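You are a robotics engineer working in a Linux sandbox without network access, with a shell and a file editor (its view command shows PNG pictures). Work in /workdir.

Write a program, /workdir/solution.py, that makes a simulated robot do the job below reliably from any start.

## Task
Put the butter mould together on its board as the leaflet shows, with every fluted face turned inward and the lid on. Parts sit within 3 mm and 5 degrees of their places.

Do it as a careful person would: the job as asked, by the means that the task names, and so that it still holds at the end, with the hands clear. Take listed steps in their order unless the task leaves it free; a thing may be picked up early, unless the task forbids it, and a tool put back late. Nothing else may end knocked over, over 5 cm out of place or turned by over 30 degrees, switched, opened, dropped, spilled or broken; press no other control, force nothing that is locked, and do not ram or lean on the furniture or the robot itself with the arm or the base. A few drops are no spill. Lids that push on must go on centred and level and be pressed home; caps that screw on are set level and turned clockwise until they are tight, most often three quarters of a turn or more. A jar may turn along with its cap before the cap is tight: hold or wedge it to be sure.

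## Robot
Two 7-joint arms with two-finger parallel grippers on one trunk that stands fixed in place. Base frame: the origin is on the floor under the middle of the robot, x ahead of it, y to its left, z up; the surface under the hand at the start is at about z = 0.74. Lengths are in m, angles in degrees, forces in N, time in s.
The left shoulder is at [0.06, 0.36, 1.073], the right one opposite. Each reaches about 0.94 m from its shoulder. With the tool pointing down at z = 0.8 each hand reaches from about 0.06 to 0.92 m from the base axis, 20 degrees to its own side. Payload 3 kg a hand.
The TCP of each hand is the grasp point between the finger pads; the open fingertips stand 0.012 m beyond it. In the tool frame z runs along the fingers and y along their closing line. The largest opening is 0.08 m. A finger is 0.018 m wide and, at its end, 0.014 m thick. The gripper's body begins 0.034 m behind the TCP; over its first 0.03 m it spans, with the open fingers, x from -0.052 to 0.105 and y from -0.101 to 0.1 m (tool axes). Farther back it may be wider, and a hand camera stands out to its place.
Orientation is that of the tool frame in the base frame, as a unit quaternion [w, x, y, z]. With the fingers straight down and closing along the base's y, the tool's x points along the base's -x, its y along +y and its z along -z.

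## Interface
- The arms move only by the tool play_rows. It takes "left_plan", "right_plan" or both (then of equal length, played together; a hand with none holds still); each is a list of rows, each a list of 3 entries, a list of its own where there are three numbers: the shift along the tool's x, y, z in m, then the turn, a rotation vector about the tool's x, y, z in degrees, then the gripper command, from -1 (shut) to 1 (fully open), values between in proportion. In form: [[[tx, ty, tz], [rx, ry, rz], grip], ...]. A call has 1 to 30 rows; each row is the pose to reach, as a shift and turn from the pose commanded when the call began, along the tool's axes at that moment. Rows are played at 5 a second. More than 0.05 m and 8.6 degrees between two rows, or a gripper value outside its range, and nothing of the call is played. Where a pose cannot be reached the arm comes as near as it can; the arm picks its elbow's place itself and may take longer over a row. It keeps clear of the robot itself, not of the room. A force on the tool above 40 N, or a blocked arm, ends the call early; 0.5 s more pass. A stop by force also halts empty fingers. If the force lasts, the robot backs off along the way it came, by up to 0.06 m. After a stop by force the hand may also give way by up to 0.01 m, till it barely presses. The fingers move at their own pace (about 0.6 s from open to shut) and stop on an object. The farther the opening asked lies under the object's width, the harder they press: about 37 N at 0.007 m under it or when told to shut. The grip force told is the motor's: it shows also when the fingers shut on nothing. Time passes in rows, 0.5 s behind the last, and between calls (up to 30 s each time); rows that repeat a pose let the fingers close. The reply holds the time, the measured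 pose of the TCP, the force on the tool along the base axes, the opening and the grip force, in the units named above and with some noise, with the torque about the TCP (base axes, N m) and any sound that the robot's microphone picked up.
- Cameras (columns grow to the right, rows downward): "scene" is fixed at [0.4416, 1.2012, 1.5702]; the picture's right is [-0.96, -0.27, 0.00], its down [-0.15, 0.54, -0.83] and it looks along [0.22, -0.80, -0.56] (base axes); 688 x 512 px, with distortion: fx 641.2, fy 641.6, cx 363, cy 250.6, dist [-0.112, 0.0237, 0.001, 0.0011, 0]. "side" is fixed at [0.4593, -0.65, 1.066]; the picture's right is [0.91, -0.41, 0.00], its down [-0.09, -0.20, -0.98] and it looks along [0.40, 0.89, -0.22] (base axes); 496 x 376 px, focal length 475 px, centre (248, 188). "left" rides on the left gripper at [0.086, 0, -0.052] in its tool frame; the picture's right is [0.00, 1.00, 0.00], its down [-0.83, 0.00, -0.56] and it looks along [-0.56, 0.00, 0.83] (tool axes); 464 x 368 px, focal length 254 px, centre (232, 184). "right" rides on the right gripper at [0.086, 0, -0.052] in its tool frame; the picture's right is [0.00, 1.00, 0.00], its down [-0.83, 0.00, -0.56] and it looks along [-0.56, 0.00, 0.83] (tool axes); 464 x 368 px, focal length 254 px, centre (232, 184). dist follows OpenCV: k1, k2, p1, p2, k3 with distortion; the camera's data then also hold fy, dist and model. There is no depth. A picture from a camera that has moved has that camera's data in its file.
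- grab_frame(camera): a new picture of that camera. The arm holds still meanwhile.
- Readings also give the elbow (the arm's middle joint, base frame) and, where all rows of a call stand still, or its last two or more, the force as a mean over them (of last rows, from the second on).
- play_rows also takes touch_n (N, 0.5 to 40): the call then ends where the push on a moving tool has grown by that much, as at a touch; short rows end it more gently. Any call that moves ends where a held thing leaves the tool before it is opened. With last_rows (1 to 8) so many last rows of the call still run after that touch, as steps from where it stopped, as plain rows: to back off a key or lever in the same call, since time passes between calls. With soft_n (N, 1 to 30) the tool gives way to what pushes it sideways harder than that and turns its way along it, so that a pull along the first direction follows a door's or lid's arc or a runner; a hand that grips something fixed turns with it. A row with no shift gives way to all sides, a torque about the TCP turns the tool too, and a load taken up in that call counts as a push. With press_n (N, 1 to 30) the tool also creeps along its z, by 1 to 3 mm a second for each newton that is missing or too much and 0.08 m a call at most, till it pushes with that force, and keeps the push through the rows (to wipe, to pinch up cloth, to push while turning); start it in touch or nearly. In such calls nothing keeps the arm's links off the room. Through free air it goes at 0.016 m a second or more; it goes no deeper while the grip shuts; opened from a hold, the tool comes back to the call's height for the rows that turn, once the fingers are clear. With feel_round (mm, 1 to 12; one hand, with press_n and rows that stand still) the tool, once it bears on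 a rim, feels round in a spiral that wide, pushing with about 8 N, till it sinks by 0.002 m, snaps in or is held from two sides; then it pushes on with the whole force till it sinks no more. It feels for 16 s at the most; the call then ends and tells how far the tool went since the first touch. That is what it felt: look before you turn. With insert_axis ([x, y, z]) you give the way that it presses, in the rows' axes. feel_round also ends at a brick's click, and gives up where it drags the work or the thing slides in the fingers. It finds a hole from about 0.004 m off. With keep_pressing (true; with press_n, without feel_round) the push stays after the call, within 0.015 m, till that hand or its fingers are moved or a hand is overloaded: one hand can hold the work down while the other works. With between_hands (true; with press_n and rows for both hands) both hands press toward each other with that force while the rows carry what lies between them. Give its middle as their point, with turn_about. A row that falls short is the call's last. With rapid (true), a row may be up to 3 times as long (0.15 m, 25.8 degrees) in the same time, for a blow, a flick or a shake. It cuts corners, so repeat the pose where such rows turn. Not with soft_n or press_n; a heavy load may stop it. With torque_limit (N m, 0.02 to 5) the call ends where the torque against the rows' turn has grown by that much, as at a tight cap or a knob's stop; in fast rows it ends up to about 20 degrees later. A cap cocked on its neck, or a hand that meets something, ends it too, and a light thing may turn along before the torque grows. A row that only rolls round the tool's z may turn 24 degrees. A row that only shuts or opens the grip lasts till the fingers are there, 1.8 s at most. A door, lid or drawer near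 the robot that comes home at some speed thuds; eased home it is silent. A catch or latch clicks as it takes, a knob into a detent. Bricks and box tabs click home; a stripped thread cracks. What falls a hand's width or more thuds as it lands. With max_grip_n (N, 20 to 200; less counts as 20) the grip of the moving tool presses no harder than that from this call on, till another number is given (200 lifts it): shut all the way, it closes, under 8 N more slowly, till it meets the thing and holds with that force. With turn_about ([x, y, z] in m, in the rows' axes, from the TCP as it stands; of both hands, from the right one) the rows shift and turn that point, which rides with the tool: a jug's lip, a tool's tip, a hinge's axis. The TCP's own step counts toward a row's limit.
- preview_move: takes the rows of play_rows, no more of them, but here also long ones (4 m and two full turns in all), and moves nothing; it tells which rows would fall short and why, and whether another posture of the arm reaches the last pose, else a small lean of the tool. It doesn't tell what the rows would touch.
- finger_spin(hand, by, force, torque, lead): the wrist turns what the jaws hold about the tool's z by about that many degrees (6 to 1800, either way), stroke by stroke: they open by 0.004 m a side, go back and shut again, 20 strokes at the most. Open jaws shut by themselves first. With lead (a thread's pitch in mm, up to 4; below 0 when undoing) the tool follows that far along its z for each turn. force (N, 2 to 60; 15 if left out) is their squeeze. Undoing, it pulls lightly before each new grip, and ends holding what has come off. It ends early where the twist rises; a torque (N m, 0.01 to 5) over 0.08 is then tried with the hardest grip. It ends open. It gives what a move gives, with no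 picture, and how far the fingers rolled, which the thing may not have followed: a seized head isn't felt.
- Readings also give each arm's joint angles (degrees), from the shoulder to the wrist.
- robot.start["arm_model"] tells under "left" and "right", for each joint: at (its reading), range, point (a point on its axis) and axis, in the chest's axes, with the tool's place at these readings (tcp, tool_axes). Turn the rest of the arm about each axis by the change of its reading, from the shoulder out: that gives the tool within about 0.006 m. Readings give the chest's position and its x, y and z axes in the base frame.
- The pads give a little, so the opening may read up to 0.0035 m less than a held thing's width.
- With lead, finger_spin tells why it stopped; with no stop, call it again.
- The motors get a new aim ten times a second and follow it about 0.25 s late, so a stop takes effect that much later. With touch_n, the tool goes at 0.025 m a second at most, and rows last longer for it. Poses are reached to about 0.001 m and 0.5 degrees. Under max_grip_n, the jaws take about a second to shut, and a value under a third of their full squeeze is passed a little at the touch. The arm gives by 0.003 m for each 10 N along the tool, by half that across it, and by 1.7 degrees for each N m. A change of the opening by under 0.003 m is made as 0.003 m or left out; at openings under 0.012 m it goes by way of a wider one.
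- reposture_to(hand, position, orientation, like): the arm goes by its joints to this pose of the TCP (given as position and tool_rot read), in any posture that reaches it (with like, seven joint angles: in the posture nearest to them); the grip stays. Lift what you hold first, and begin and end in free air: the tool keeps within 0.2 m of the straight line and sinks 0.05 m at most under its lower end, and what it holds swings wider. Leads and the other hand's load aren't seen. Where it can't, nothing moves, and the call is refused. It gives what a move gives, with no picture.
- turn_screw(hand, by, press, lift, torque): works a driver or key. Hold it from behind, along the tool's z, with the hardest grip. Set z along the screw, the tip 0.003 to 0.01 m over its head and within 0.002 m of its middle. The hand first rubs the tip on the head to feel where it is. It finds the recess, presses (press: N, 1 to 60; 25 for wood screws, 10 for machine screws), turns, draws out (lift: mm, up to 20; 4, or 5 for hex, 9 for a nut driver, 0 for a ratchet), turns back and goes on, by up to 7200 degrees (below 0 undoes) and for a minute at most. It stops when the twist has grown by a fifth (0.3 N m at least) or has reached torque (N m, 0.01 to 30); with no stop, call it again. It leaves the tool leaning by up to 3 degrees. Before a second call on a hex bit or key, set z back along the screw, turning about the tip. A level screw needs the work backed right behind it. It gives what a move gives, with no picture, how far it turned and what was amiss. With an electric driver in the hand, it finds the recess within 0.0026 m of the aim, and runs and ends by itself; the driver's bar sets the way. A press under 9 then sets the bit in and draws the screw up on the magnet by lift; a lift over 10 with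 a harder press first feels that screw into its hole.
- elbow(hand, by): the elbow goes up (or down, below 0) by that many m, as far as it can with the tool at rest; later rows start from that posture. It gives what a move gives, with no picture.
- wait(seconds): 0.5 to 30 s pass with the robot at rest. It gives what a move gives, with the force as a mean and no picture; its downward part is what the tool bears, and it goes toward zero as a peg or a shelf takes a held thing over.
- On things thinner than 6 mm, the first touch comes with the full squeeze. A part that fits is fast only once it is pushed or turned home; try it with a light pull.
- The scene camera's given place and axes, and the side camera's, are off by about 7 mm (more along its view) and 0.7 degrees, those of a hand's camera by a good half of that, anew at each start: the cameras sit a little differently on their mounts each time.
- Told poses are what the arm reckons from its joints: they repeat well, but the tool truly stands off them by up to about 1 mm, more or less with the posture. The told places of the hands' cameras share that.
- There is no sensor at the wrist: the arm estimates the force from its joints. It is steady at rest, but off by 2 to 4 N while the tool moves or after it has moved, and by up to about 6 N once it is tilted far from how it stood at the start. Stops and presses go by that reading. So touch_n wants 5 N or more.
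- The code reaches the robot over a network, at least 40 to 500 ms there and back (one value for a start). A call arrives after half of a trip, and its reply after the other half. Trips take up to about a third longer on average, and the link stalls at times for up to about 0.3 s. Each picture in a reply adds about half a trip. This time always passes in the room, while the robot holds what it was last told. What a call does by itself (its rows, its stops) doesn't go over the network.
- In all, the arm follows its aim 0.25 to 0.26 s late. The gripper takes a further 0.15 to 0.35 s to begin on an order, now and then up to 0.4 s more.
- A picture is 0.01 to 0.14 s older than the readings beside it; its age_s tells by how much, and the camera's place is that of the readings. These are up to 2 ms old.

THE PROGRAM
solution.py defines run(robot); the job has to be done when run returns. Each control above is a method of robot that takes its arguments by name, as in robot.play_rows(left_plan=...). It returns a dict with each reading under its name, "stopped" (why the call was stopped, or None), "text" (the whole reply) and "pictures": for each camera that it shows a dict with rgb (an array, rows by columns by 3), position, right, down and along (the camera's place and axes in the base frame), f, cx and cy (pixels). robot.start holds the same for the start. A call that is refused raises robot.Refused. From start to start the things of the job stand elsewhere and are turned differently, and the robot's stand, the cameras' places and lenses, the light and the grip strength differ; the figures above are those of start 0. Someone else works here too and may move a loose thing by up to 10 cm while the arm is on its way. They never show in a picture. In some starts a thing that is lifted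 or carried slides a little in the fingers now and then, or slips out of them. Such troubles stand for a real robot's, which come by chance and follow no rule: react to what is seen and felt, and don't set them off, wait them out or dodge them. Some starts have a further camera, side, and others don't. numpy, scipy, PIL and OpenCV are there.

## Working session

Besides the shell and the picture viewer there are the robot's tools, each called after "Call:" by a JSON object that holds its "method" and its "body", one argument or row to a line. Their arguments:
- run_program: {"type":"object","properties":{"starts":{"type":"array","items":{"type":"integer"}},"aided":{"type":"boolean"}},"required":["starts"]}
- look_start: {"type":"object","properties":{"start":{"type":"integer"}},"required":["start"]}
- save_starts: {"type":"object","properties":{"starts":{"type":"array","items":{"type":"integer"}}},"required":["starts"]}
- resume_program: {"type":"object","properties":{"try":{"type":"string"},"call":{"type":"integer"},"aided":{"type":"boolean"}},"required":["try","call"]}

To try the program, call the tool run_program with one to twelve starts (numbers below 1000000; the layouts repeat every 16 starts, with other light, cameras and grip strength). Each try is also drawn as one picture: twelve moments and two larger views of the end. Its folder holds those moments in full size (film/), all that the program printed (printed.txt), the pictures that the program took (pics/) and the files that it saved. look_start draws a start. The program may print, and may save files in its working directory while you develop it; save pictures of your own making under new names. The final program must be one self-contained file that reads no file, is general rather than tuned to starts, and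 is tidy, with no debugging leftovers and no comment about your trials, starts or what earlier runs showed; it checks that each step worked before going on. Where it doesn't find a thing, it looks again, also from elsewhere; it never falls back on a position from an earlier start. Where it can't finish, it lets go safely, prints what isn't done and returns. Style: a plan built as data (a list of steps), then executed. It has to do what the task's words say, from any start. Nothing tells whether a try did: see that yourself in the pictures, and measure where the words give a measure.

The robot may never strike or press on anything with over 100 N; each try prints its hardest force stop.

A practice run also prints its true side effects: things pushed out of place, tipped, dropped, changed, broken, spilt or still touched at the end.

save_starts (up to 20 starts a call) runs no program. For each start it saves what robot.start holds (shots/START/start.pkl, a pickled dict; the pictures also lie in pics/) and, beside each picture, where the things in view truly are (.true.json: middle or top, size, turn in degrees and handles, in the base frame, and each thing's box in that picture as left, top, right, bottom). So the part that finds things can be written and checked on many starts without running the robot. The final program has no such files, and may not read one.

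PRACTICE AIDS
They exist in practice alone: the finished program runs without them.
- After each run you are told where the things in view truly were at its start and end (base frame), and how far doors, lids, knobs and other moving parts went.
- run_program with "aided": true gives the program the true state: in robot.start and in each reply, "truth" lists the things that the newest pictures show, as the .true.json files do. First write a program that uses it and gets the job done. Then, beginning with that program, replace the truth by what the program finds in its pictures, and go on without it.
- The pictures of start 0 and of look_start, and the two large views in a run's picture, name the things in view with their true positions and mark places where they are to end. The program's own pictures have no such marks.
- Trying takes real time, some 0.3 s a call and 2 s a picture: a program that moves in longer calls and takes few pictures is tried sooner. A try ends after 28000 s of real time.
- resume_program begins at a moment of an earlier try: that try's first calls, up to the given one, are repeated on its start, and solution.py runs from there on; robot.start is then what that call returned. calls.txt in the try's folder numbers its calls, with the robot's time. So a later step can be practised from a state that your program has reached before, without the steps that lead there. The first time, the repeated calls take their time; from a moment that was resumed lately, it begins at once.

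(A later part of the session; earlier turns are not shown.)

Call:
{"method": "run_program", "body": {
  "starts": [16,17,18,19,20,21,22,23,24,25,26,27]
}}

```text
start 16: the program ran to its end; ended at 308 s after 115 calls; force stops 0; side effects: none; picture: runs/012_start16/film.png
truly, at the start (base frame, m): mould board middle [0.73, 0.197, 0.75], turned -179.0 degrees; long mould side middle [0.674, 0.385, 0.767], turned -95.0 degrees; long mould side middle [0.768, -0.098, 0.767], turned 47.0 degrees; short mould end middle [0.897, 0.047, 0.764], turned -149.0 degrees; short mould end middle [0.74, 0.055, 0.764], turned -130.0 degrees; mould lid middle [0.804, 0.472, 0.764], turned -99.0 degrees
truly, at the end (base frame, m): mould board middle [0.729, 0.198, 0.75], turned -180.0 degrees; long mould side middle [0.73, 0.162, 0.781], turned -180.0 degrees; long mould side middle [0.729, 0.234, 0.781], turned 0.0 degrees; short mould end middle [0.669, 0.198, 0.784], turned 90.0 degrees; short mould end middle [0.791, 0.198, 0.784], turned -89.0 degrees; mould lid middle [0.74, 0.218, 0.832], turned -169.0 degrees; leaflet middle [1.083, -0.041, 0.873], turned -96.0 degrees
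MOVE left long side 0.0 0.012 HELD [-1.  -0.5  1.   0.1 -0.3  0.2] SEAT False [0.1 0.4 0.9] INSPECT [array([ 0.3, -0.3, -0.1])] 0.94
MOVE left long side 3.5 0.012 HELD [ 1.2  0.  -0.2  0.  -0.3  0.1] SEAT False [ 0.9  0.2 -0. ] INSPECT [array([0.7, 0.4, 0.2])] 0.93
MOVE left short end 0.0 0.012 HELD [ 0.3 -0.2 -0.1  0.   0.  -0. ] SEAT False [-0.4 -0.6 -0.2] INSPECT [array([-0.6, -0.4,  0.3])] 0.81
MOVE left short end 13.4 0.012 HELD [ 1.8  0.6  0.7 -0.1 -0.8  0.2] SEAT True [0.1 0.4 1.3] INSPECT [array([0.1, 0.1, 0. ])] 0.83
MOVE left lid 0.0 0.028 SIM DROP carry 5 at 0.96

start 17: the program ran to its end; ended at 208 s after 79 calls; force stops 0; side effects: none; picture: runs/012_start17/film.png
truly, at the start (base frame, m): mould board middle [0.791, -0.039, 0.75], turned 70.0 degrees; long mould side middle [0.769, 0.241, 0.767], turned -85.0 degrees; long mould side middle [0.84, -0.327, 0.767], turned 87.0 degrees; short mould end middle [0.76, -0.341, 0.764], turned -37.0 degrees; short mould end middle [0.607, 0.076, 0.764], turned 144.0 degrees; mould lid middle [0.864, 0.251, 0.764], turned 107.0 degrees
truly, at the end (base frame, m): mould board middle [0.79, -0.041, 0.75], turned 70.0 degrees; long mould side middle [0.658, -0.073, 0.746], turned -88.0 degrees; long mould side middle [0.756, -0.028, 0.781], turned 70.0 degrees; short mould end middle [0.76, -0.341, 0.764], turned -37.0 degrees; short mould end middle [0.607, 0.076, 0.764], turned 144.0 degrees; mould lid middle [0.864, 0.251, 0.764], turned 107.0 degrees; leaflet middle [1.066, -0.025, 0.873], turned -85.0 degrees
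MOVE right long side 0.4 0.012 HELD [ 0.2 -0.  -0.5 -0.1  0.1  0.2] SEAT False [ 1.3 -0.5  0.4] INSPECT [array([ 0. , -0.3, -0.6])] 0.81
MOVE left long side 17.0 0.012 STAGE [0. 0. 1.]
HELD [ 0.4 -0.3 -0.3  0.   0.1 -0. ] MOVE right long side 2.0 0.012 the long side slipped out of the right hand

start 18: the program ran to its end; ended at 264 s after 101 calls; force stops 0; side effects: none; picture: runs/012_start18/film.png
truly, at the start (base frame, m): mould board middle [0.775, 0.024, 0.75], turned 167.0 degrees; long mould side middle [0.845, 0.296, 0.767], turned -72.0 degrees; long mould side middle [0.843, -0.268, 0.767], turned 80.0 degrees; short mould end middle [0.667, -0.188, 0.764], turned 100.0 degrees; short mould end middle [0.549, 0.129, 0.764], turned 113.0 degrees; mould lid middle [0.948, 0.266, 0.764], turned 88.0 degrees
truly, at the end (base frame, m): mould board middle [0.773, 0.024, 0.75], turned 167.0 degrees; long mould side middle [0.782, 0.059, 0.781], turned -13.0 degrees; long mould side middle [0.765, -0.011, 0.781], turned 167.0 degrees; short mould end middle [0.931, 0.0, 0.746], turned -95.0 degrees; short mould end middle [0.714, 0.038, 0.784], turned 77.0 degrees; mould lid middle [0.948, 0.266, 0.764], turned 88.0 degrees; leaflet middle [1.042, -0.145, 0.873], turned -95.0 degrees
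MOVE left long side 0.6 0.012 HELD [ 1.2  0.5 -1.2 -0.1 -0.2 -0.1] SEAT False [ 0.4 -0.4  0.1] INSPECT [array([0. , 0.1, 0.4])] 0.99
MOVE right long side 1.9 0.012 HELD [ 0.3 -0.2  0.5  0.1  0.1  0. ] SEAT False [-0.6 -0.7 -0.4] INSPECT [array([-0.4, -0.5, -0.2])] 0.92
MOVE left short end 0.0 0.012 HELD [-1.8  0.1  2.  -0.   0.7  0. ] SEAT False [0.4 0.7 1.6] INSPECT [array([ 0.6, -0.3,  0.1])] 0.88
MOVE right short end 5.8 0.012 SIM DROP carry 4 at 0.74

start 19: the program ran to its end; ended at 190 s after 67 calls; force stops 0; side effects: none; picture: runs/012_start19/film.png
truly, at the start (base frame, m): mould board middle [0.73, -0.035, 0.75], turned 162.0 degrees; long mould side middle [0.707, 0.238, 0.767], turned -49.0 degrees; long mould side middle [0.786, -0.254, 0.767], turned 46.0 degrees; short mould end middle [0.88, -0.153, 0.764], turned 87.0 degrees; short mould end middle [0.794, 0.153, 0.764], turned 91.0 degrees; mould lid middle [0.921, 0.114, 0.764], turned 86.0 degrees
truly, at the end (base frame, m): mould board middle [0.73, -0.035, 0.75], turned 162.0 degrees; long mould side middle [0.719, -0.07, 0.781], turned 162.0 degrees; long mould side middle [0.745, -0.024, 0.787], turned -12.0 degrees; short mould end middle [0.88, -0.153, 0.764], turned 87.0 degrees; short mould end middle [0.794, 0.153, 0.764], turned 91.0 degrees; mould lid middle [0.921, 0.114, 0.764], turned 86.0 degrees; leaflet middle [1.085, -0.162, 0.873], turned -89.0 degrees
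MOVE left long side 0.0 0.012 HELD [-1.2  0.1 -0.7 -0.  -0.5  0. ] SEAT False [ 0.3 -0.2 -0.3] INSPECT [array([ 0.3, -0.3, -0.5])] 0.91
MOVE right long side 0.2 0.012 SIM DROP carry 2 at 0.91

start 20: the program ran to its end; ended at 237 s after 83 calls; force stops 0; side effects: none; picture: runs/012_start20/film.png
truly, at the start (base frame, m): mould board middle [0.711, 0.145, 0.75], turned -135.0 degrees; long mould side middle [0.656, 0.407, 0.767], turned -114.0 degrees; long mould side middle [0.801, -0.107, 0.767], turned 84.0 degrees; short mould end middle [0.593, -0.105, 0.764], turned 59.0 degrees; short mould end middle [0.895, 0.165, 0.764], turned 105.0 degrees; mould lid middle [0.84, 0.372, 0.764], turned 10.0 degrees
truly, at the end (base frame, m): mould board middle [0.711, 0.144, 0.75], turned -135.0 degrees; long mould side middle [0.737, 0.119, 0.781], turned -135.0 degrees; long mould side middle [0.685, 0.17, 0.781], turned 45.0 degrees; short mould end middle [0.646, 0.009, 0.764], turned 110.0 degrees; short mould end middle [0.895, 0.165, 0.764], turned 105.0 degrees; mould lid middle [0.84, 0.372, 0.764], turned 10.0 degrees; leaflet middle [1.11, 0.084, 0.873], turned -91.0 degrees
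MOVE left long side 0.0 0.012 HELD [-0.4  0.  -0.5 -0.  -0.5 -0. ] SEAT False [-0.7  0.3 -0.7] INSPECT [array([-0.8, -0.1, -0.8])] 0.9
MOVE right long side 0.8 0.012 HELD [-0.2  0.  -0.9 -0.   0.1  0. ] SEAT False [ 0.7 -0.2 -0.4] INSPECT [array([ 0.5, -0.4, -0.6])] 0.98
MOVE left short end 0.0 0.012 SIM DROP carry 3 at 0.67

start 21: the program ran to its end; ended at 187 s after 70 calls; force stops 0; side effects: none; picture: runs/012_start21/film.png
truly, at the start (base frame, m): mould board middle [0.707, 0.062, 0.75], turned -176.0 degrees; long mould side middle [0.68, 0.238, 0.767], turned -110.0 degrees; long mould side middle [0.757, -0.129, 0.767], turned 50.0 degrees; short mould end middle [0.609, -0.12, 0.764], turned 124.0 degrees; short mould end middle [0.9, 0.1, 0.764], turned 38.0 degrees; mould lid middle [0.793, 0.382, 0.764], turned -85.0 degrees
truly, at the end (base frame, m): mould board middle [0.705, 0.063, 0.75], turned -176.0 degrees; long mould side middle [0.708, 0.027, 0.781], turned -176.0 degrees; long mould side middle [0.7, 0.122, 0.766], turned 5.0 degrees; short mould end middle [0.609, -0.12, 0.764], turned 124.0 degrees; short mould end middle [0.9, 0.1, 0.764], turned 38.0 degrees; mould lid middle [0.793, 0.382, 0.764], turned -85.0 degrees; leaflet middle [1.097, -0.093, 0.873], turned -92.0 degrees
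MOVE left long side 0.0 0.012 HELD [ 1.3 -0.6  0.2  0.2 -1.9  0.2] SEAT True [-0.3  1.7  3.5] HELD [-1.  -0.1 -0.2  0.   1.3  0. ] SEAT False [-0.4 -0.1  0.8] INSPECT [array([-0.6, -0.4, -0.4])] 0.93
MOVE right long side 0.6 0.012 the long side slipped out of the right hand

start 22: the program ran to its end; ended at 171 s after 66 calls; force stops 0; side effects: none; picture: runs/012_start22/film.png
truly, at the start (base frame, m): mould board middle [0.724, 0.127, 0.75], turned 92.0 degrees; long mould side middle [0.757, 0.403, 0.767], turned -80.0 degrees; long mould side middle [0.789, -0.144, 0.767], turned 118.0 degrees; short mould end middle [0.656, -0.165, 0.764], turned 98.0 degrees; short mould end middle [0.584, 0.117, 0.764], turned -85.0 degrees; mould lid middle [0.884, 0.412, 0.764], turned 89.0 degrees
truly, at the end (base frame, m): mould board middle [0.723, 0.128, 0.75], turned 92.0 degrees; long mould side middle [0.759, 0.129, 0.781], turned -88.0 degrees; long mould side middle [0.699, 0.039, 0.766], turned 90.0 degrees; short mould end middle [0.656, -0.165, 0.764], turned 98.0 degrees; short mould end middle [0.584, 0.117, 0.764], turned -85.0 degrees; mould lid middle [0.884, 0.412, 0.764], turned 89.0 degrees; leaflet middle [0.992, 0.049, 0.873], turned -90.0 degrees
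MOVE left long side 0.0 0.012 HELD [ 0.   0.2  1.  -0.   0.   0.1] SEAT False [0.6 0.4 0.7] INSPECT [array([-0.3,  0. ,  0.2])] 0.95
MOVE right long side 0.6 0.012 SIM DROP carry 2 at 0.76

start 23: the program crashed; ended at 123 s after 44 calls; force stops 0; side effects: none; picture: runs/012_start23/film.png
truly, at the start (base frame, m): mould board middle [0.54, 0.026, 0.75], turned 45.0 degrees; long mould side middle [0.702, 0.123, 0.767], turned -84.0 degrees; long mould side middle [0.857, -0.282, 0.767], turned 53.0 degrees; short mould end middle [0.882, -0.097, 0.764], turned -103.0 degrees; short mould end middle [0.617, 0.309, 0.764], turned 55.0 degrees; mould lid middle [0.81, 0.096, 0.764], turned -78.0 degrees
truly, at the end (base frame, m): mould board middle [0.539, 0.025, 0.75], turned 45.0 degrees; long mould side middle [0.55, 0.015, 0.766], turned -135.0 degrees; long mould side middle [0.473, 0.123, 0.767], turned 33.0 degrees; short mould end middle [0.882, -0.097, 0.764], turned -103.0 degrees; short mould end middle [0.617, 0.309, 0.764], turned 55.0 degrees; mould lid middle [0.81, 0.096, 0.764], turned -78.0 degrees
MOVE left long side 0.0 0.012 HELD [ 2.4 -0.1  0.2  0.  -1.3  0.2] SEAT False [-0.2  0.2  0.2] INSPECT [array([-0.3, -0.1, -0.2])] 0.95
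MOVE right long side 1.0 0.012 HELD [ -0.8   0.1 -18.   -0.4  -0.1  -0.1] the board is not where it was
Traceback (most recent call last):
  File "solution.py", line 1251, in run
    _run(rec)
    ~~~~^^^^^
  File "solution.py", line 1228, in run
    F.free_hands()
    ~~~~~~~~~~~~^^
  File "solution.py", line 1174, in free_hands
    self.travel(arm, shift(z=0.02) @ move.goal @ tools[0])
    ~~~~~~~~~~~^^^^^^^^^^^^^^^^^^^^^^^^^^^^^^^^^^^^^^^^^^^
  File "solution.py", line 917, in travel
    arm.follow(find_route(arm, goal, self.obstacles(arm.held)))
    ~~~~~~~~~~^^^^^^^^^^^^^^^^^^^^^^^^^^^^^^^^^^^^^^^^^^^^^^^^^
  File "solution.py", line 1219, in f
    raise Trouble(f'SIM DROP carry {K} at {frac:.2f}')
<run_path>.Trouble: SIM DROP carry 3 at 0.96

start 24: the program ran to its end; ended at 233 s after 85 calls; force stops 0; side effects: none; picture: runs/012_start24/film.png
truly, at the start (base frame, m): mould board middle [0.781, 0.048, 0.75], turned -76.0 degrees; long mould side middle [0.673, 0.33, 0.767], turned -74.0 degrees; long mould side middle [0.765, -0.219, 0.767], turned 110.0 degrees; short mould end middle [0.626, -0.058, 0.764], turned -85.0 degrees; short mould end middle [0.829, 0.228, 0.764], turned 11.0 degrees; mould lid middle [0.951, 0.328, 0.764], turned 153.0 degrees
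truly, at the end (base frame, m): mould board middle [0.779, 0.05, 0.75], turned -77.0 degrees; long mould side middle [0.744, 0.041, 0.781], turned 103.0 degrees; long mould side middle [0.667, -0.02, 0.746], turned -72.0 degrees; short mould end middle [0.625, -0.058, 0.764], turned -83.0 degrees; short mould end middle [0.829, 0.228, 0.764], turned 11.0 degrees; mould lid middle [0.951, 0.328, 0.764], turned 153.0 degrees; leaflet middle [0.99, -0.053, 0.873], turned -90.0 degrees
MOVE left long side 0.2 0.012 HELD [-0.   0.3 -0.8 -0.1 -0.1 -0.1] SEAT False [-1.7  0.2  2.7] HELD [-0.8  0.2 -0.  -0.1  1.   0.1] SEAT False [-0.7 -0.2 -0.5] INSPECT [array([-0.6, -0.1, -1.2])] 0.77
MOVE right long side 16.6 0.012 STAGE [0. 0. 1.]
HELD [-2.1 -0.3  0.1  0.1  0.7  0.2] MOVE left long side 1.6 0.012 SIM DROP carry 3 at 0.68

start 25: the program ran to its end; ended at 210 s after 82 calls; force stops 0; side effects: none; picture: runs/012_start25/film.png
truly, at the start (base frame, m): mould board middle [0.682, 0.093, 0.75], turned -38.0 degrees; long mould side middle [0.656, 0.359, 0.767], turned -118.0 degrees; long mould side middle [0.694, -0.139, 0.767], turned 90.0 degrees; short mould end middle [0.924, 0.132, 0.764], turned -124.0 degrees; short mould end middle [0.765, 0.286, 0.764], turned 88.0 degrees; mould lid middle [0.905, 0.343, 0.764], turned -154.0 degrees
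truly, at the end (base frame, m): mould board middle [0.68, 0.094, 0.75], turned -38.0 degrees; long mould side middle [0.702, 0.122, 0.781], turned -38.0 degrees; long mould side middle [0.658, 0.066, 0.781], turned 142.0 degrees; short mould end middle [0.924, 0.132, 0.764], turned -124.0 degrees; short mould end middle [0.692, 0.213, 0.775], turned 85.0 degrees; mould lid middle [0.905, 0.343, 0.764], turned -154.0 degrees
MOVE left long side 0.0 0.012 HELD [ 0.2 -0.   1.4  0.   1.7  0.3] SEAT False [0.6 0.2 1.2] INSPECT [array([ 0.1,  0. , -0.4])] 0.97
MOVE right long side 0.0 0.012 HELD [ 0.3  0.4  0.9 -0.1  0.2 -0.1] SEAT False [-1.6  0.3  0.9] INSPECT [array([-1.4,  0.3, -0.6])] 0.85
MOVE left short end 0.0 0.012 SIM DROP carry 3 at 0.61

start 26: the program ran to its end; ended at 146 s after 51 calls; force stops 0; side effects: none; picture: runs/012_start26/film.png
truly, at the start (base frame, m): mould board middle [0.767, 0.016, 0.75], turned -93.0 degrees; long mould side middle [0.671, 0.281, 0.767], turned -71.0 degrees; long mould side middle [0.835, -0.212, 0.767], turned 97.0 degrees; short mould end middle [0.783, -0.194, 0.764], turned 102.0 degrees; short mould end middle [0.606, -0.007, 0.764], turned -85.0 degrees; mould lid middle [0.801, 0.207, 0.764], turned -87.0 degrees
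truly, at the end (base frame, m): mould board middle [0.767, 0.016, 0.75], turned -93.0 degrees; long mould side middle [0.726, 0.06, 0.787], turned 124.0 degrees; long mould side middle [0.835, -0.212, 0.767], turned 97.0 degrees; short mould end middle [0.783, -0.194, 0.764], turned 102.0 degrees; short mould end middle [0.606, -0.007, 0.764], turned -85.0 degrees; mould lid middle [0.801, 0.207, 0.764], turned -87.0 degrees; leaflet middle [1.094, -0.039, 0.873], turned -86.0 degrees
MOVE left long side 0.3 0.012 SIM DROP carry 1 at 0.83

start 27: the program ran to its end; ended at 216 s after 81 calls; force stops 0; side effects: none; picture: runs/012_start27/film.png
truly, at the start (base frame, m): mould board middle [0.657, 0.071, 0.75], turned -33.0 degrees; long mould side middle [0.631, 0.309, 0.767], turned -91.0 degrees; long mould side middle [0.819, -0.244, 0.767], turned 62.0 degrees; short mould end middle [0.658, -0.193, 0.764], turned -94.0 degrees; short mould end middle [0.707, 0.321, 0.764], turned 117.0 degrees; mould lid middle [0.936, 0.233, 0.764], turned 164.0 degrees
truly, at the end (base frame, m): mould board middle [0.656, 0.071, 0.75], turned -33.0 degrees; long mould side middle [0.675, 0.101, 0.781], turned -33.0 degrees; long mould side middle [0.633, 0.037, 0.781], turned 147.0 degrees; short mould end middle [0.658, -0.193, 0.764], turned -94.0 degrees; short mould end middle [0.61, 0.119, 0.821], turned 64.0 degrees; mould lid middle [0.936, 0.233, 0.764], turned 164.0 degrees; leaflet middle [0.997, -0.054, 0.873], turned -90.0 degrees
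MOVE left long side 0.0 0.012 HELD [ 1.4  0.5  0.7  0.2 -0.2  0.2] SEAT False [0.4 0.2 0.4] INSPECT [array([-0.2, -0. , -0.2])] 0.98
MOVE right long side 0.2 0.012 HELD [-0.4 -0.3  0.3  0.1 -0.2  0.1] SEAT False [-0.6  0.   0.6] INSPECT [array([-0.5,  0.1,  0.1])] 0.85
MOVE left short end 0.0 0.012 SIM DROP carry 3 at 0.92
```

```bash
cd /workdir && ls && ls src dev runs && wc -l src/*.py && cat src/a_geometry.py src/b_arm.py
```

```text
dev
pics
runs
shots
solution.py
src
start0
dev:
build.sh
c0.png
c1.png
c2.png
calls.py
dropdata.py
exp1.py
exp2.py
exp3.py
exp4.py
hook.py
hv0.png
hv1.png
leaf.png
lib.py
m.png
m7.npy
meas.py
meas2.py
mini.py
mont.py
ov0.png
ov1.png
ov2.png
ov3.png
overview.py
r.png
replay.py
t5.py
t_arm.py
t_find.py
t_find2.py
t_flute.py
t_leaf.py
t_lid.py
t_plan.py
t_tone.py
x.py

runs:
002_start12
003_start7
004_start7
005_start7
006_start7
007_start0
007_start1
007_start2
007_start3
008_start10
008_start11
008_start12
008_start13
008_start14
008_start15
008_start4
008_start5
008_start6
008_start7
008_start8
008_start9
009_start11
009_start13
010_start11
011_start0
011_start1
011_start2
011_start3
011_start4
011_start5
011_start6
011_start7
012_start16
012_start17
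012_start18
012_start19
012_start20
012_start21
012_start22
012_start23
012_start24
012_start25
012_start26
012_start27

src:
a_geometry.py
b_arm.py
c_vision.py
d_planning.py
e_bench.py
f_work.py
  272 src/a_geometry.py
  161 src/b_arm.py
  304 src/c_vision.py
  139 src/d_planning.py
  131 src/e_bench.py
  191 src/f_work.py
 1198 total
"""Put the butter mould together on its board.

The hand cameras find the parts by fitting their known outlines to the pictures. PLAN lists
the leaflet's steps; each is planned for reach and clearance, carried out, and checked by eye.
Lengths are in m, angles in degrees, and poses are 4 x 4 matrices in the base frame.
"""
from collections import namedtuple
from itertools import islice, product, repeat

import cv2
import numpy as np
from scipy.spatial.transform import Rotation

TABLE_Z = 0.74
HANDS = ("left", "right")
MM = 0.001


class Trouble(Exception):
    """A step went wrong in a way that a fresh look and another attempt may mend."""


# ---------------------------------------------------------------- poses and boxes

def frame(rotation=np.eye(3), position=(0, 0, 0)):
    rotation, position = np.asarray(rotation, float), np.asarray(position, float)
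    pose = np.zeros(np.broadcast_shapes(rotation.shape[:-2], position.shape[:-1]) + (4, 4))
    pose[..., :3, :3], pose[..., :3, 3], pose[..., 3, 3] = rotation, position, 1
    return pose


def shift(x=0, y=0, z=0):
    return frame(position=np.stack(np.broadcast_arrays(x, y, z), -1))


def turn(x=0, y=0, z=0):
    """The pose that turns by this rotation vector."""
    vector = np.stack(np.broadcast_arrays(x, y, z), -1).astype(float)
    matrix = Rotation.from_rotvec(vector.reshape(-1, 3), degrees=True).as_matrix()
    return frame(matrix.reshape(vector.shape + (3,)))


def inv(pose):
    back = np.swapaxes(pose[..., :3, :3], -1, -2)
    return frame(back, -(back @ pose[..., :3, 3:])[..., 0])


def twist(pose):
    """A pose as six numbers: its shift and its rotation vector."""
    vector = Rotation.from_matrix(pose[..., :3, :3]).as_rotvec(degrees=True)
    return np.concatenate([pose[..., :3, 3], vector], -1)


def untwist(six):
    six = np.moveaxis(np.asarray(six, float), -1, 0)
    return shift(*six[:3]) @ turn(*six[3:])


def apart(a, b):
    """Distance and angle between two poses."""
    six = twist(inv(a) @ b)
    return norm(six[:3]), norm(six[3:])


def carry_points(pose, points):
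    return points @ np.swapaxes(pose[..., :3, :3], -1, -2) + pose[..., None, :3, 3]


def norm(vectors):
    return np.linalg.norm(vectors, axis=-1)


def unit(vectors):
    return vectors / (norm(vectors)[..., None] + 1e-12)


def dot(a, b):
    return (a * b).sum(-1)


def wrap(angle):
    return (angle + 180) % 360 - 180


def bearing(vector):
    return np.degrees(np.arctan2(vector[..., 1], vector[..., 0]))


def grid(*axes):
    """Every combination of the given values, one array for each axis."""
    return np.array(list(product(*axes)), float).T


class Boxes(namedtuple("Boxes", "poses halves")):
    """A solid made of boxes."""

    @classmethod
    def spanning(cls, *spans):
        """Boxes from their spans (x0, x1, y0, y1, z0, z1) in mm."""
        spans = np.array(spans, float).reshape(-1, 3, 2) * MM
        return cls(frame(position=spans.mean(2)), np.ptp(spans, axis=2) / 2)

    @classmethod
    def joined(cls, solids):
        poses, halves = zip(cls.spanning(), *solids)
        return cls(np.concatenate(poses), np.concatenate(halves))

    def at(self, pose):
        return Boxes(pose[..., None, :, :] @ self.poses, self.halves)

    def distance(self, points):
        """From each of (..., n, 3) points to each box, as (..., box, n)."""
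        local = carry_points(inv(self.poses), points[..., None, :, :])
        return norm(np.maximum(abs(local) - self.halves[:, None], 0))

    def gap(self, other):
        """Clearance to another solid, for each of this one's poses; below 0 they overlap."""
        gaps = other.distance(self.poses[..., :3, 3]) - norm(self.halves)
        *which, theirs, mine = near = np.nonzero(gaps < 0.03)
        relative = inv(other.poses)[theirs] @ self.poses[(*which, mine)]
        rot, t = relative[:, :3, :3], relative[:, :3, 3]
        size, a, b = abs(rot), other.halves[theirs], self.halves[mine]
        exact = np.maximum((abs(t) - a - dot(size, b[:, None])).max(1),
                           (abs((rot * t[..., None]).sum(1)) - b - (size * a[..., None]).sum(1)).max(1))
        for i, j in product(range(3), repeat=2):
            i1, i2, j1, j2 = (i + 1) % 3, (i + 2) % 3, (j + 1) % 3, (j + 2) % 3
            across = (abs(t[:, i2] * rot[:, i1, j] - t[:, i1] * rot[:, i2, j])
                      - a[:, i1] * size[:, i2, j] - a[:, i2] * size[:, i1, j]
                      - b[:, j1] * size[:, i, j2] - b[:, j2] * size[:, i, j1])
            length = np.sqrt(np.maximum(1 - rot[:, i, j] ** 2, 0))
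            exact = np.maximum(exact, np.where(length > 0.05, across / np.maximum(length, 0.05), -1))
        gaps[near] = exact
        return gaps.min((-1, -2), initial=1)

    def hides(self, eye, points):
        """Which points this solid hides from the eye."""
        into = inv(self.poses)
        origin = carry_points(into, eye[None])
        ray = carry_points(into, points) - origin + 1e-12
        half = (self.halves - 0.4 * MM)[:, None]
        one, two = (-half - origin) / ray, (half - origin) / ray
        enter, leave = np.minimum(one, two).max(-1), np.maximum(one, two).min(-1)
        return ((enter < leave) & (enter < 1) & (leave > 0)).any(0)


# ---------------------------------------------------------------- the parts
# A part's origin is under its middle; x runs along it, z up, and a wall's flutes face +y.

Edges = namedtuple("Edges", "points along face_a face_b rim")


class Shape:
    def __init__(self, name, size, solid, edges):
        self.name, self.size, self.solid, self.edges = name, size, solid, edges


def edge(start, end, face_a, face_b, rim=False):
    """Sample points on the edge between two faces; beyond a rim lies a dark hollow."""
    start, end = np.array(start, float), np.array(end, float)
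    length = norm(end - start)
    if length < 5:
        return []
    places = np.linspace(2.5, length - 2.5, max(3, int(length / 5))) / length
    return [((start + s * (end - start)) * MM, (end - start) / length, face_a, face_b, rim) for s in places]


def prism_edges(profile, half):
    """The edges of a counterclockwise (x, z) profile in mm, drawn out to y = +-half."""
    corners = np.array([(x, 0, z) for x, z in profile], float)
    runs = unit(np.roll(corners, -1, 0) - corners)
    normals = np.cross(runs, (0, -1, 0))
    y, samples = np.array([0, 1.0, 0]), []
    for i, corner in enumerate(corners):
        samples += edge(corner - half * y, corner + half * y, normals[i - 1], normals[i])
        for side in (y, -y):
            samples += edge(corner + half * side, corners[(i + 1) % len(corners)] + half * side, normals[i], side)
    return samples


def make_shape(name, size, spans, samples):
    return Shape(name, np.array(size) * MM, Boxes.spanning(*spans), Edges(*map(np.array, zip(*samples))))


def make_wall(name, length, height, notch_x, notched_on_top):
    """A 12 mm plate with two chamfered notches, 13 mm wide and 24 mm deep."""
    end, inner, outer, chamfer = length / 2, notch_x - 6.5, notch_x + 6.5, 1.5
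    half = [(inner - chamfer, 0), (inner, chamfer), (inner, 24), (outer, 24), (outer, chamfer),
            (outer + chamfer, 0), (end, 0), (end, height)]
    profile = half + [(-x, z) for x, z in half[::-1]]
    spans = [(-end, end, 24, height), (-inner, inner, 0, 25), (outer, end, 0, 25), (-end, -outer, 0, 25)]
    if notched_on_top:
        profile = [(-x, height - z) for x, z in profile]
        spans = [(x0, x1, height - z1, height - z0) for x0, x1, z0, z1 in spans]
    return make_shape(name, (length, 12, height), [(x0, x1, -6, 6, z0, z1) for x0, x1, z0, z1 in spans],
                      prism_edges(profile, 6))


def make_board():
    samples = prism_edges([(-105, 0), (105, 0), (105, 20), (-105, 20)], 70)
    for y in (-36, 36):
        corners = np.array([(-86, y - 6.5, 20), (86, y - 6.5, 20), (86, y + 6.5, 20), (-86, y + 6.5, 20)])
        for start, end in zip(corners, np.roll(corners, -1, 0)):
            samples += edge(start, end, (0, 0, 1), unit(np.cross((0, 0, 1), end - start)), rim=True)
    return make_shape("board", (210, 140, 20), [(-105, 105, -70, 70, 0, 20)], samples)


BOARD = make_board()
SIDE = make_wall("long side", 170, 54, 61, True)
END = make_wall("short end", 112, 48, 36, False)
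LID = make_shape("lid", (132, 82, 18),
                 [(-66, 66, -41, 41, 10, 18), (-54, 54, -29, 29, 0, 11), (-14, 14, -14, 14, 17, 48)],
                 prism_edges([(-65.8, 10.4), (65.8, 10.4), (65.8, 17.8), (-65.8, 17.8)], 40.9))
PARTS = (BOARD, LID, SIDE, SIDE, END, END)

# Where the parts belong, in the board's frame, with the flutes turned inward.
SEATS = {
    SIDE: (shift(0, -0.036, 0.014), shift(0, 0.036, 0.014) @ turn(z=180)),
    END: (shift(0.061, 0, 0.02) @ turn(z=90), shift(-0.061, 0, 0.02) @ turn(z=-90)),
    LID: (shift(z=0.058), shift(z=0.058) @ turn(z=180)),
}

# The leaflet's frame is at the middle of its foot; it leans back toward its +x.
LEAFLET_LEAN = turn(y=27)
LEAFLET = Boxes.spanning((-9, 120, -218, 218, 0, 310)).at(LEAFLET_LEAN)
TABLE = Boxes.spanning((250, 1500, -1000, 1000, -100, 0)).at(shift(z=TABLE_Z))


class Thing:
    """A part, with where it was last seen and whether its fluted face is known."""

    def __init__(self, shape, pose, faced=False):
        self.shape, self.pose = shape, pose
        self.faced = faced or shape in (BOARD, LID)

    @property
    def solid(self):
        return self.shape.solid.at(self.pose)

    @property
    def middle(self):
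        return (self.pose @ shift(z=self.shape.size[2] / 2))[:3, 3]

    @property
    def on_table(self):
        """Whether it rests squarely on the table."""
        up = abs(self.pose[2, :3])
        return up.max() > 0.998 and self.middle[2] - self.shape.size[up.argmax()] / 2 < TABLE_Z + 3 * MM


def rests(shape):
    """The ways that a part can rest on a level top, the handiest kind first: upright, on end, flat."""
    if shape not in (SIDE, END):
        return [turn(z=[0])]
    length, thickness, height = shape.size
    middle = shift(z=-height / 2)
    return [turn(z=[0]), shift(z=length / 2) @ turn(y=[90, -90]) @ middle,
            shift(z=thickness / 2) @ turn(x=[90, -90]) @ middle]


def merged(things):
    """One rigid thing made of several, in the first one's frame."""
    first, edges = things[0], []
    poses = [inv(first.pose) @ thing.pose for thing in things]
    for thing, pose in zip(things, poses):
        others = Boxes.joined(other.solid for other in things if other is not thing)
        bare = others.distance(carry_points(thing.pose, thing.shape.edges.points)).min(0, initial=1) > 1.5 * MM
        points, *directions, rim = (column[bare] for column in thing.shape.edges)
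        edges.append([carry_points(pose, points), *[way @ pose[:3, :3].T for way in directions], rim])
    solid = Boxes.joined(thing.shape.solid.at(pose) for thing, pose in zip(things, poses))
    return Thing(Shape("mould", first.shape.size, solid, Edges(*map(np.concatenate, zip(*edges)))), first.pose)


# ---------------------------------------------------------------- the arms

POINT_DOWN = turn(y=180)
PAD = 0.004  # the middle of the pads lies this far beyond the TCP
CAMERA = shift(0.086, 0, -0.052) @ turn(y=-34.26)  # its z is the line of sight
HAND_BODY = Boxes.spanning((-21, 21, -101, 101, -50, -34), (-31, 31, -101, 101, -105, -48),
                           (-52, -28, -17, 17, -82, -44), (72, 111, -16, 16, -82, -46),
                           (28, 80, -8, 8, -96, -66), (-46, 46, -95, 95, -155, -105),
                           (-52, 52, -52, 52, -295, -155))


def fingers(opening):
    inner = opening / 2 / MM
    spans = [(-9.5, 9.5, inner, inner + 14.5, -6, 12), (-11, 11, inner + 7, inner + 27, -36, -6)]
    return Boxes.spanning(*spans, *[(x0, x1, -y1, -y0, z0, z1) for x0, x1, y0, y1, z0, z1 in spans])


def hand_solid(opening):
    return Boxes.joined([HAND_BODY, fingers(opening)])


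def lean_and_heading(pose):
    """Split a tool pose into a level rotation vector and a turn about the vertical."""
    axis = np.cross((0, 0, -1), pose[:3, 2])
    lean = unit(axis) * np.degrees(np.arctan2(norm(axis), -pose[2, 2]))
    return lean, bearing(-(turn(*-lean) @ pose)[:3, 0])


def glide(start, end, long_way=False, step=0.035, angle=7.0):
    """Poses on the straight way from start to end, easing in and out."""
    (lean0, head0), (lean1, head1) = lean_and_heading(start), lean_and_heading(end)
    swing = wrap(head1 - head0)
    swing -= 360 * np.sign(swing) * long_way
    rows = max(norm(end[:3, 3] - start[:3, 3]) / step, (abs(swing) + norm(lean1 - lean0)) / angle)
    count = int(np.ceil(rows)) + (2 if rows > 1 else 0)
    speed = np.ones(max(count, 1))
    speed[[0, -1]] = 0.4
    s = np.cumsum(speed)[:, None] / speed.sum()
    return (frame(position=start[:3, 3] + s * (end[:3, 3] - start[:3, 3]))
            @ turn(*(lean0 + s * (lean1 - lean0)).T) @ turn(z=head0 + s[:, 0] * swing) @ POINT_DOWN)


class Arm:
    """One arm: what it can reach, and its moves by tool poses."""

    def __init__(self, link, name):
        self.link, self.name, self.opening = link, name, 0.08
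        self.camera, self.held, self.in_hand = Camera(), None, None
        model = link.start["arm_model"][name]
        points, tool_z = np.array(model["point"]), np.array(model["tool_axes"][2])
        self.shoulder = points[0] + link.start["chest position"]
        self.upper, self.fore = norm(points[3] - points[1]), norm(points[4] - points[3])
        to_tool = model["tcp"] - points[4]
        self.length = to_tool @ tool_z
        self.offset = norm(to_tool - self.length * tool_z)
        self.roll_sign = np.sign(tool_z @ model["axis"][6])
        self.roll_range = model["range"][6]
        self.side = np.sign(self.shoulder[1])

    @property
    def pose(self):
        w, x, y, z = self.link.readings[self.name + "_tool_rot"]
        return frame(Rotation.from_quat([x, y, z, w]).as_matrix(), self.link.readings[self.name + "_position"])

    @property
    def width(self):
        return self.link.readings[self.name + "_width"]

    def posture(self, poses):
        """With the elbow up: the wrist's place, the spare reach, and the wrist joints' spare angle."""
        z = poses[..., :3, 2]
        behind = poses[..., :3, 3] - self.length * z - self.shoulder
        forearm = unit(behind)
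        for _ in range(6):
            outward = unit(forearm - dot(forearm, z)[..., None] * z)
            wrist = behind - self.offset * outward
            span, line = norm(wrist), unit(wrist)
            hinge = unit(np.cross((0, 0, 1), line))
            cosine = (span ** 2 + self.fore ** 2 - self.upper ** 2) / (2 * span * self.fore)
            droop = (np.arccos(np.clip(cosine, -1, 1)) + np.radians(12.1))[..., None]
            forearm = np.cos(droop) * line + np.sin(droop) * np.cross(hinge, line)
        back = -poses[..., :3, 0]
        roll = self.roll_sign * np.degrees(np.arctan2(dot(np.cross(outward, back), z), dot(outward, back)))
        low, high = self.roll_range
        rolled = abs(wrap(roll - (low + high) / 2))
        bend = np.degrees(np.arccos(np.clip(dot(forearm, z), -1, 1)))
        twisted = np.degrees(np.arccos(np.clip(dot(np.cross(outward, z), hinge), -1, 1)))
        spare_angle = np.minimum.reduce([(high - low) / 2 - rolled, 2 * (bend - 5), 130 - twisted])
        return wrist + self.shoulder, np.minimum(self.upper + self.fore - span, span - 0.3), spare_angle

    def strain(self, poses):
        """A cost of nearing the arm's limits; infinite beyond them."""
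        _, reach, angle = self.posture(poses)
        cost = np.clip(1 - reach / 0.025, 0, 1) ** 2 * 3 + np.clip(1 - angle / 30, 0, 1) ** 2 * 3
        return np.where((reach > 0.5 * MM) & (angle > 6), cost, np.inf)

    def clearance(self, poses, opening, obstacles):
        """How far the hand and the wrist stay from the obstacles at each pose."""
        wrist = Boxes.spanning((-55, 55, -55, 55, -60, 60)).at(frame(position=self.posture(poses)[0]))
        return np.minimum(hand_solid(opening).at(poses).gap(obstacles), wrist.gap(obstacles))

    def rows(self, poses):
        grip = self.opening / 0.04 - 1
        return {self.name + "_plan": [[six[:3].tolist(), six[3:].tolist(), grip]
                                      for six in twist(inv(self.pose) @ np.array(poses))]}

    def play(self, poses, **limits):
        """Go through the poses. Returns why the arm stopped early, or None."""
        for first in range(0, len(poses), 22):
            stopped = self.link.call("play_rows", **self.rows(poses[first:first + 22]), **limits)["stopped"]
            if self.held:
                part, part.pose = self.held, self.pose @ self.in_hand
                if self.width < 0.005 or "left the tool" in (stopped or ""):
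                    self.held = None
                    raise Trouble(f"the {part.shape.name} slipped out of the {self.name} hand")
            if stopped:
                return stopped
        return None

    def follow(self, poses):
        """Go through free air and come to rest at the last pose."""
        goal = poses[-1]
        for _ in range(3):
            stopped = self.play([*poses, goal])
            if stopped:
                raise Trouble(f"the {self.name} hand {stopped}")
            distance, angle = apart(self.pose, goal)
            if distance < 0.005 and angle < 2.5:
                return
            poses = glide(self.pose, goal)
        raise Trouble(f"the {self.name} hand fell short by {distance / MM:.0f} mm and {angle:.0f} degrees")

    def feel(self, *poses, force=8):
        """Go slowly by way of the poses. Returns whether something was touched."""
        way = np.concatenate([glide(a, b, step=0.005, angle=2) for a, b in zip([self.pose, *poses], poses)])
        return bool(self.play(way, touch_n=force))

    def grip(self, opening):
        self.opening = opening
        self.play([self.pose] * 4)

    def look(self):
        picture = self.link.call("grab_frame", camera=self.name)["pictures"][self.name]
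        return View(self.camera, picture, fingers(self.width).at(self.pose))


class Link:
    """The robot, with its latest readings."""

    def __init__(self, robot):
        self.robot, self.start, self.readings = robot, robot.start, dict(robot.start)

    def call(self, control, **arguments):
        try:
            reply = getattr(self.robot, control)(**arguments)
        except self.robot.Refused as refusal:
            raise Trouble(f"{control} was refused: {refusal}") from None
        self.readings.update(reply)
        return reply
```

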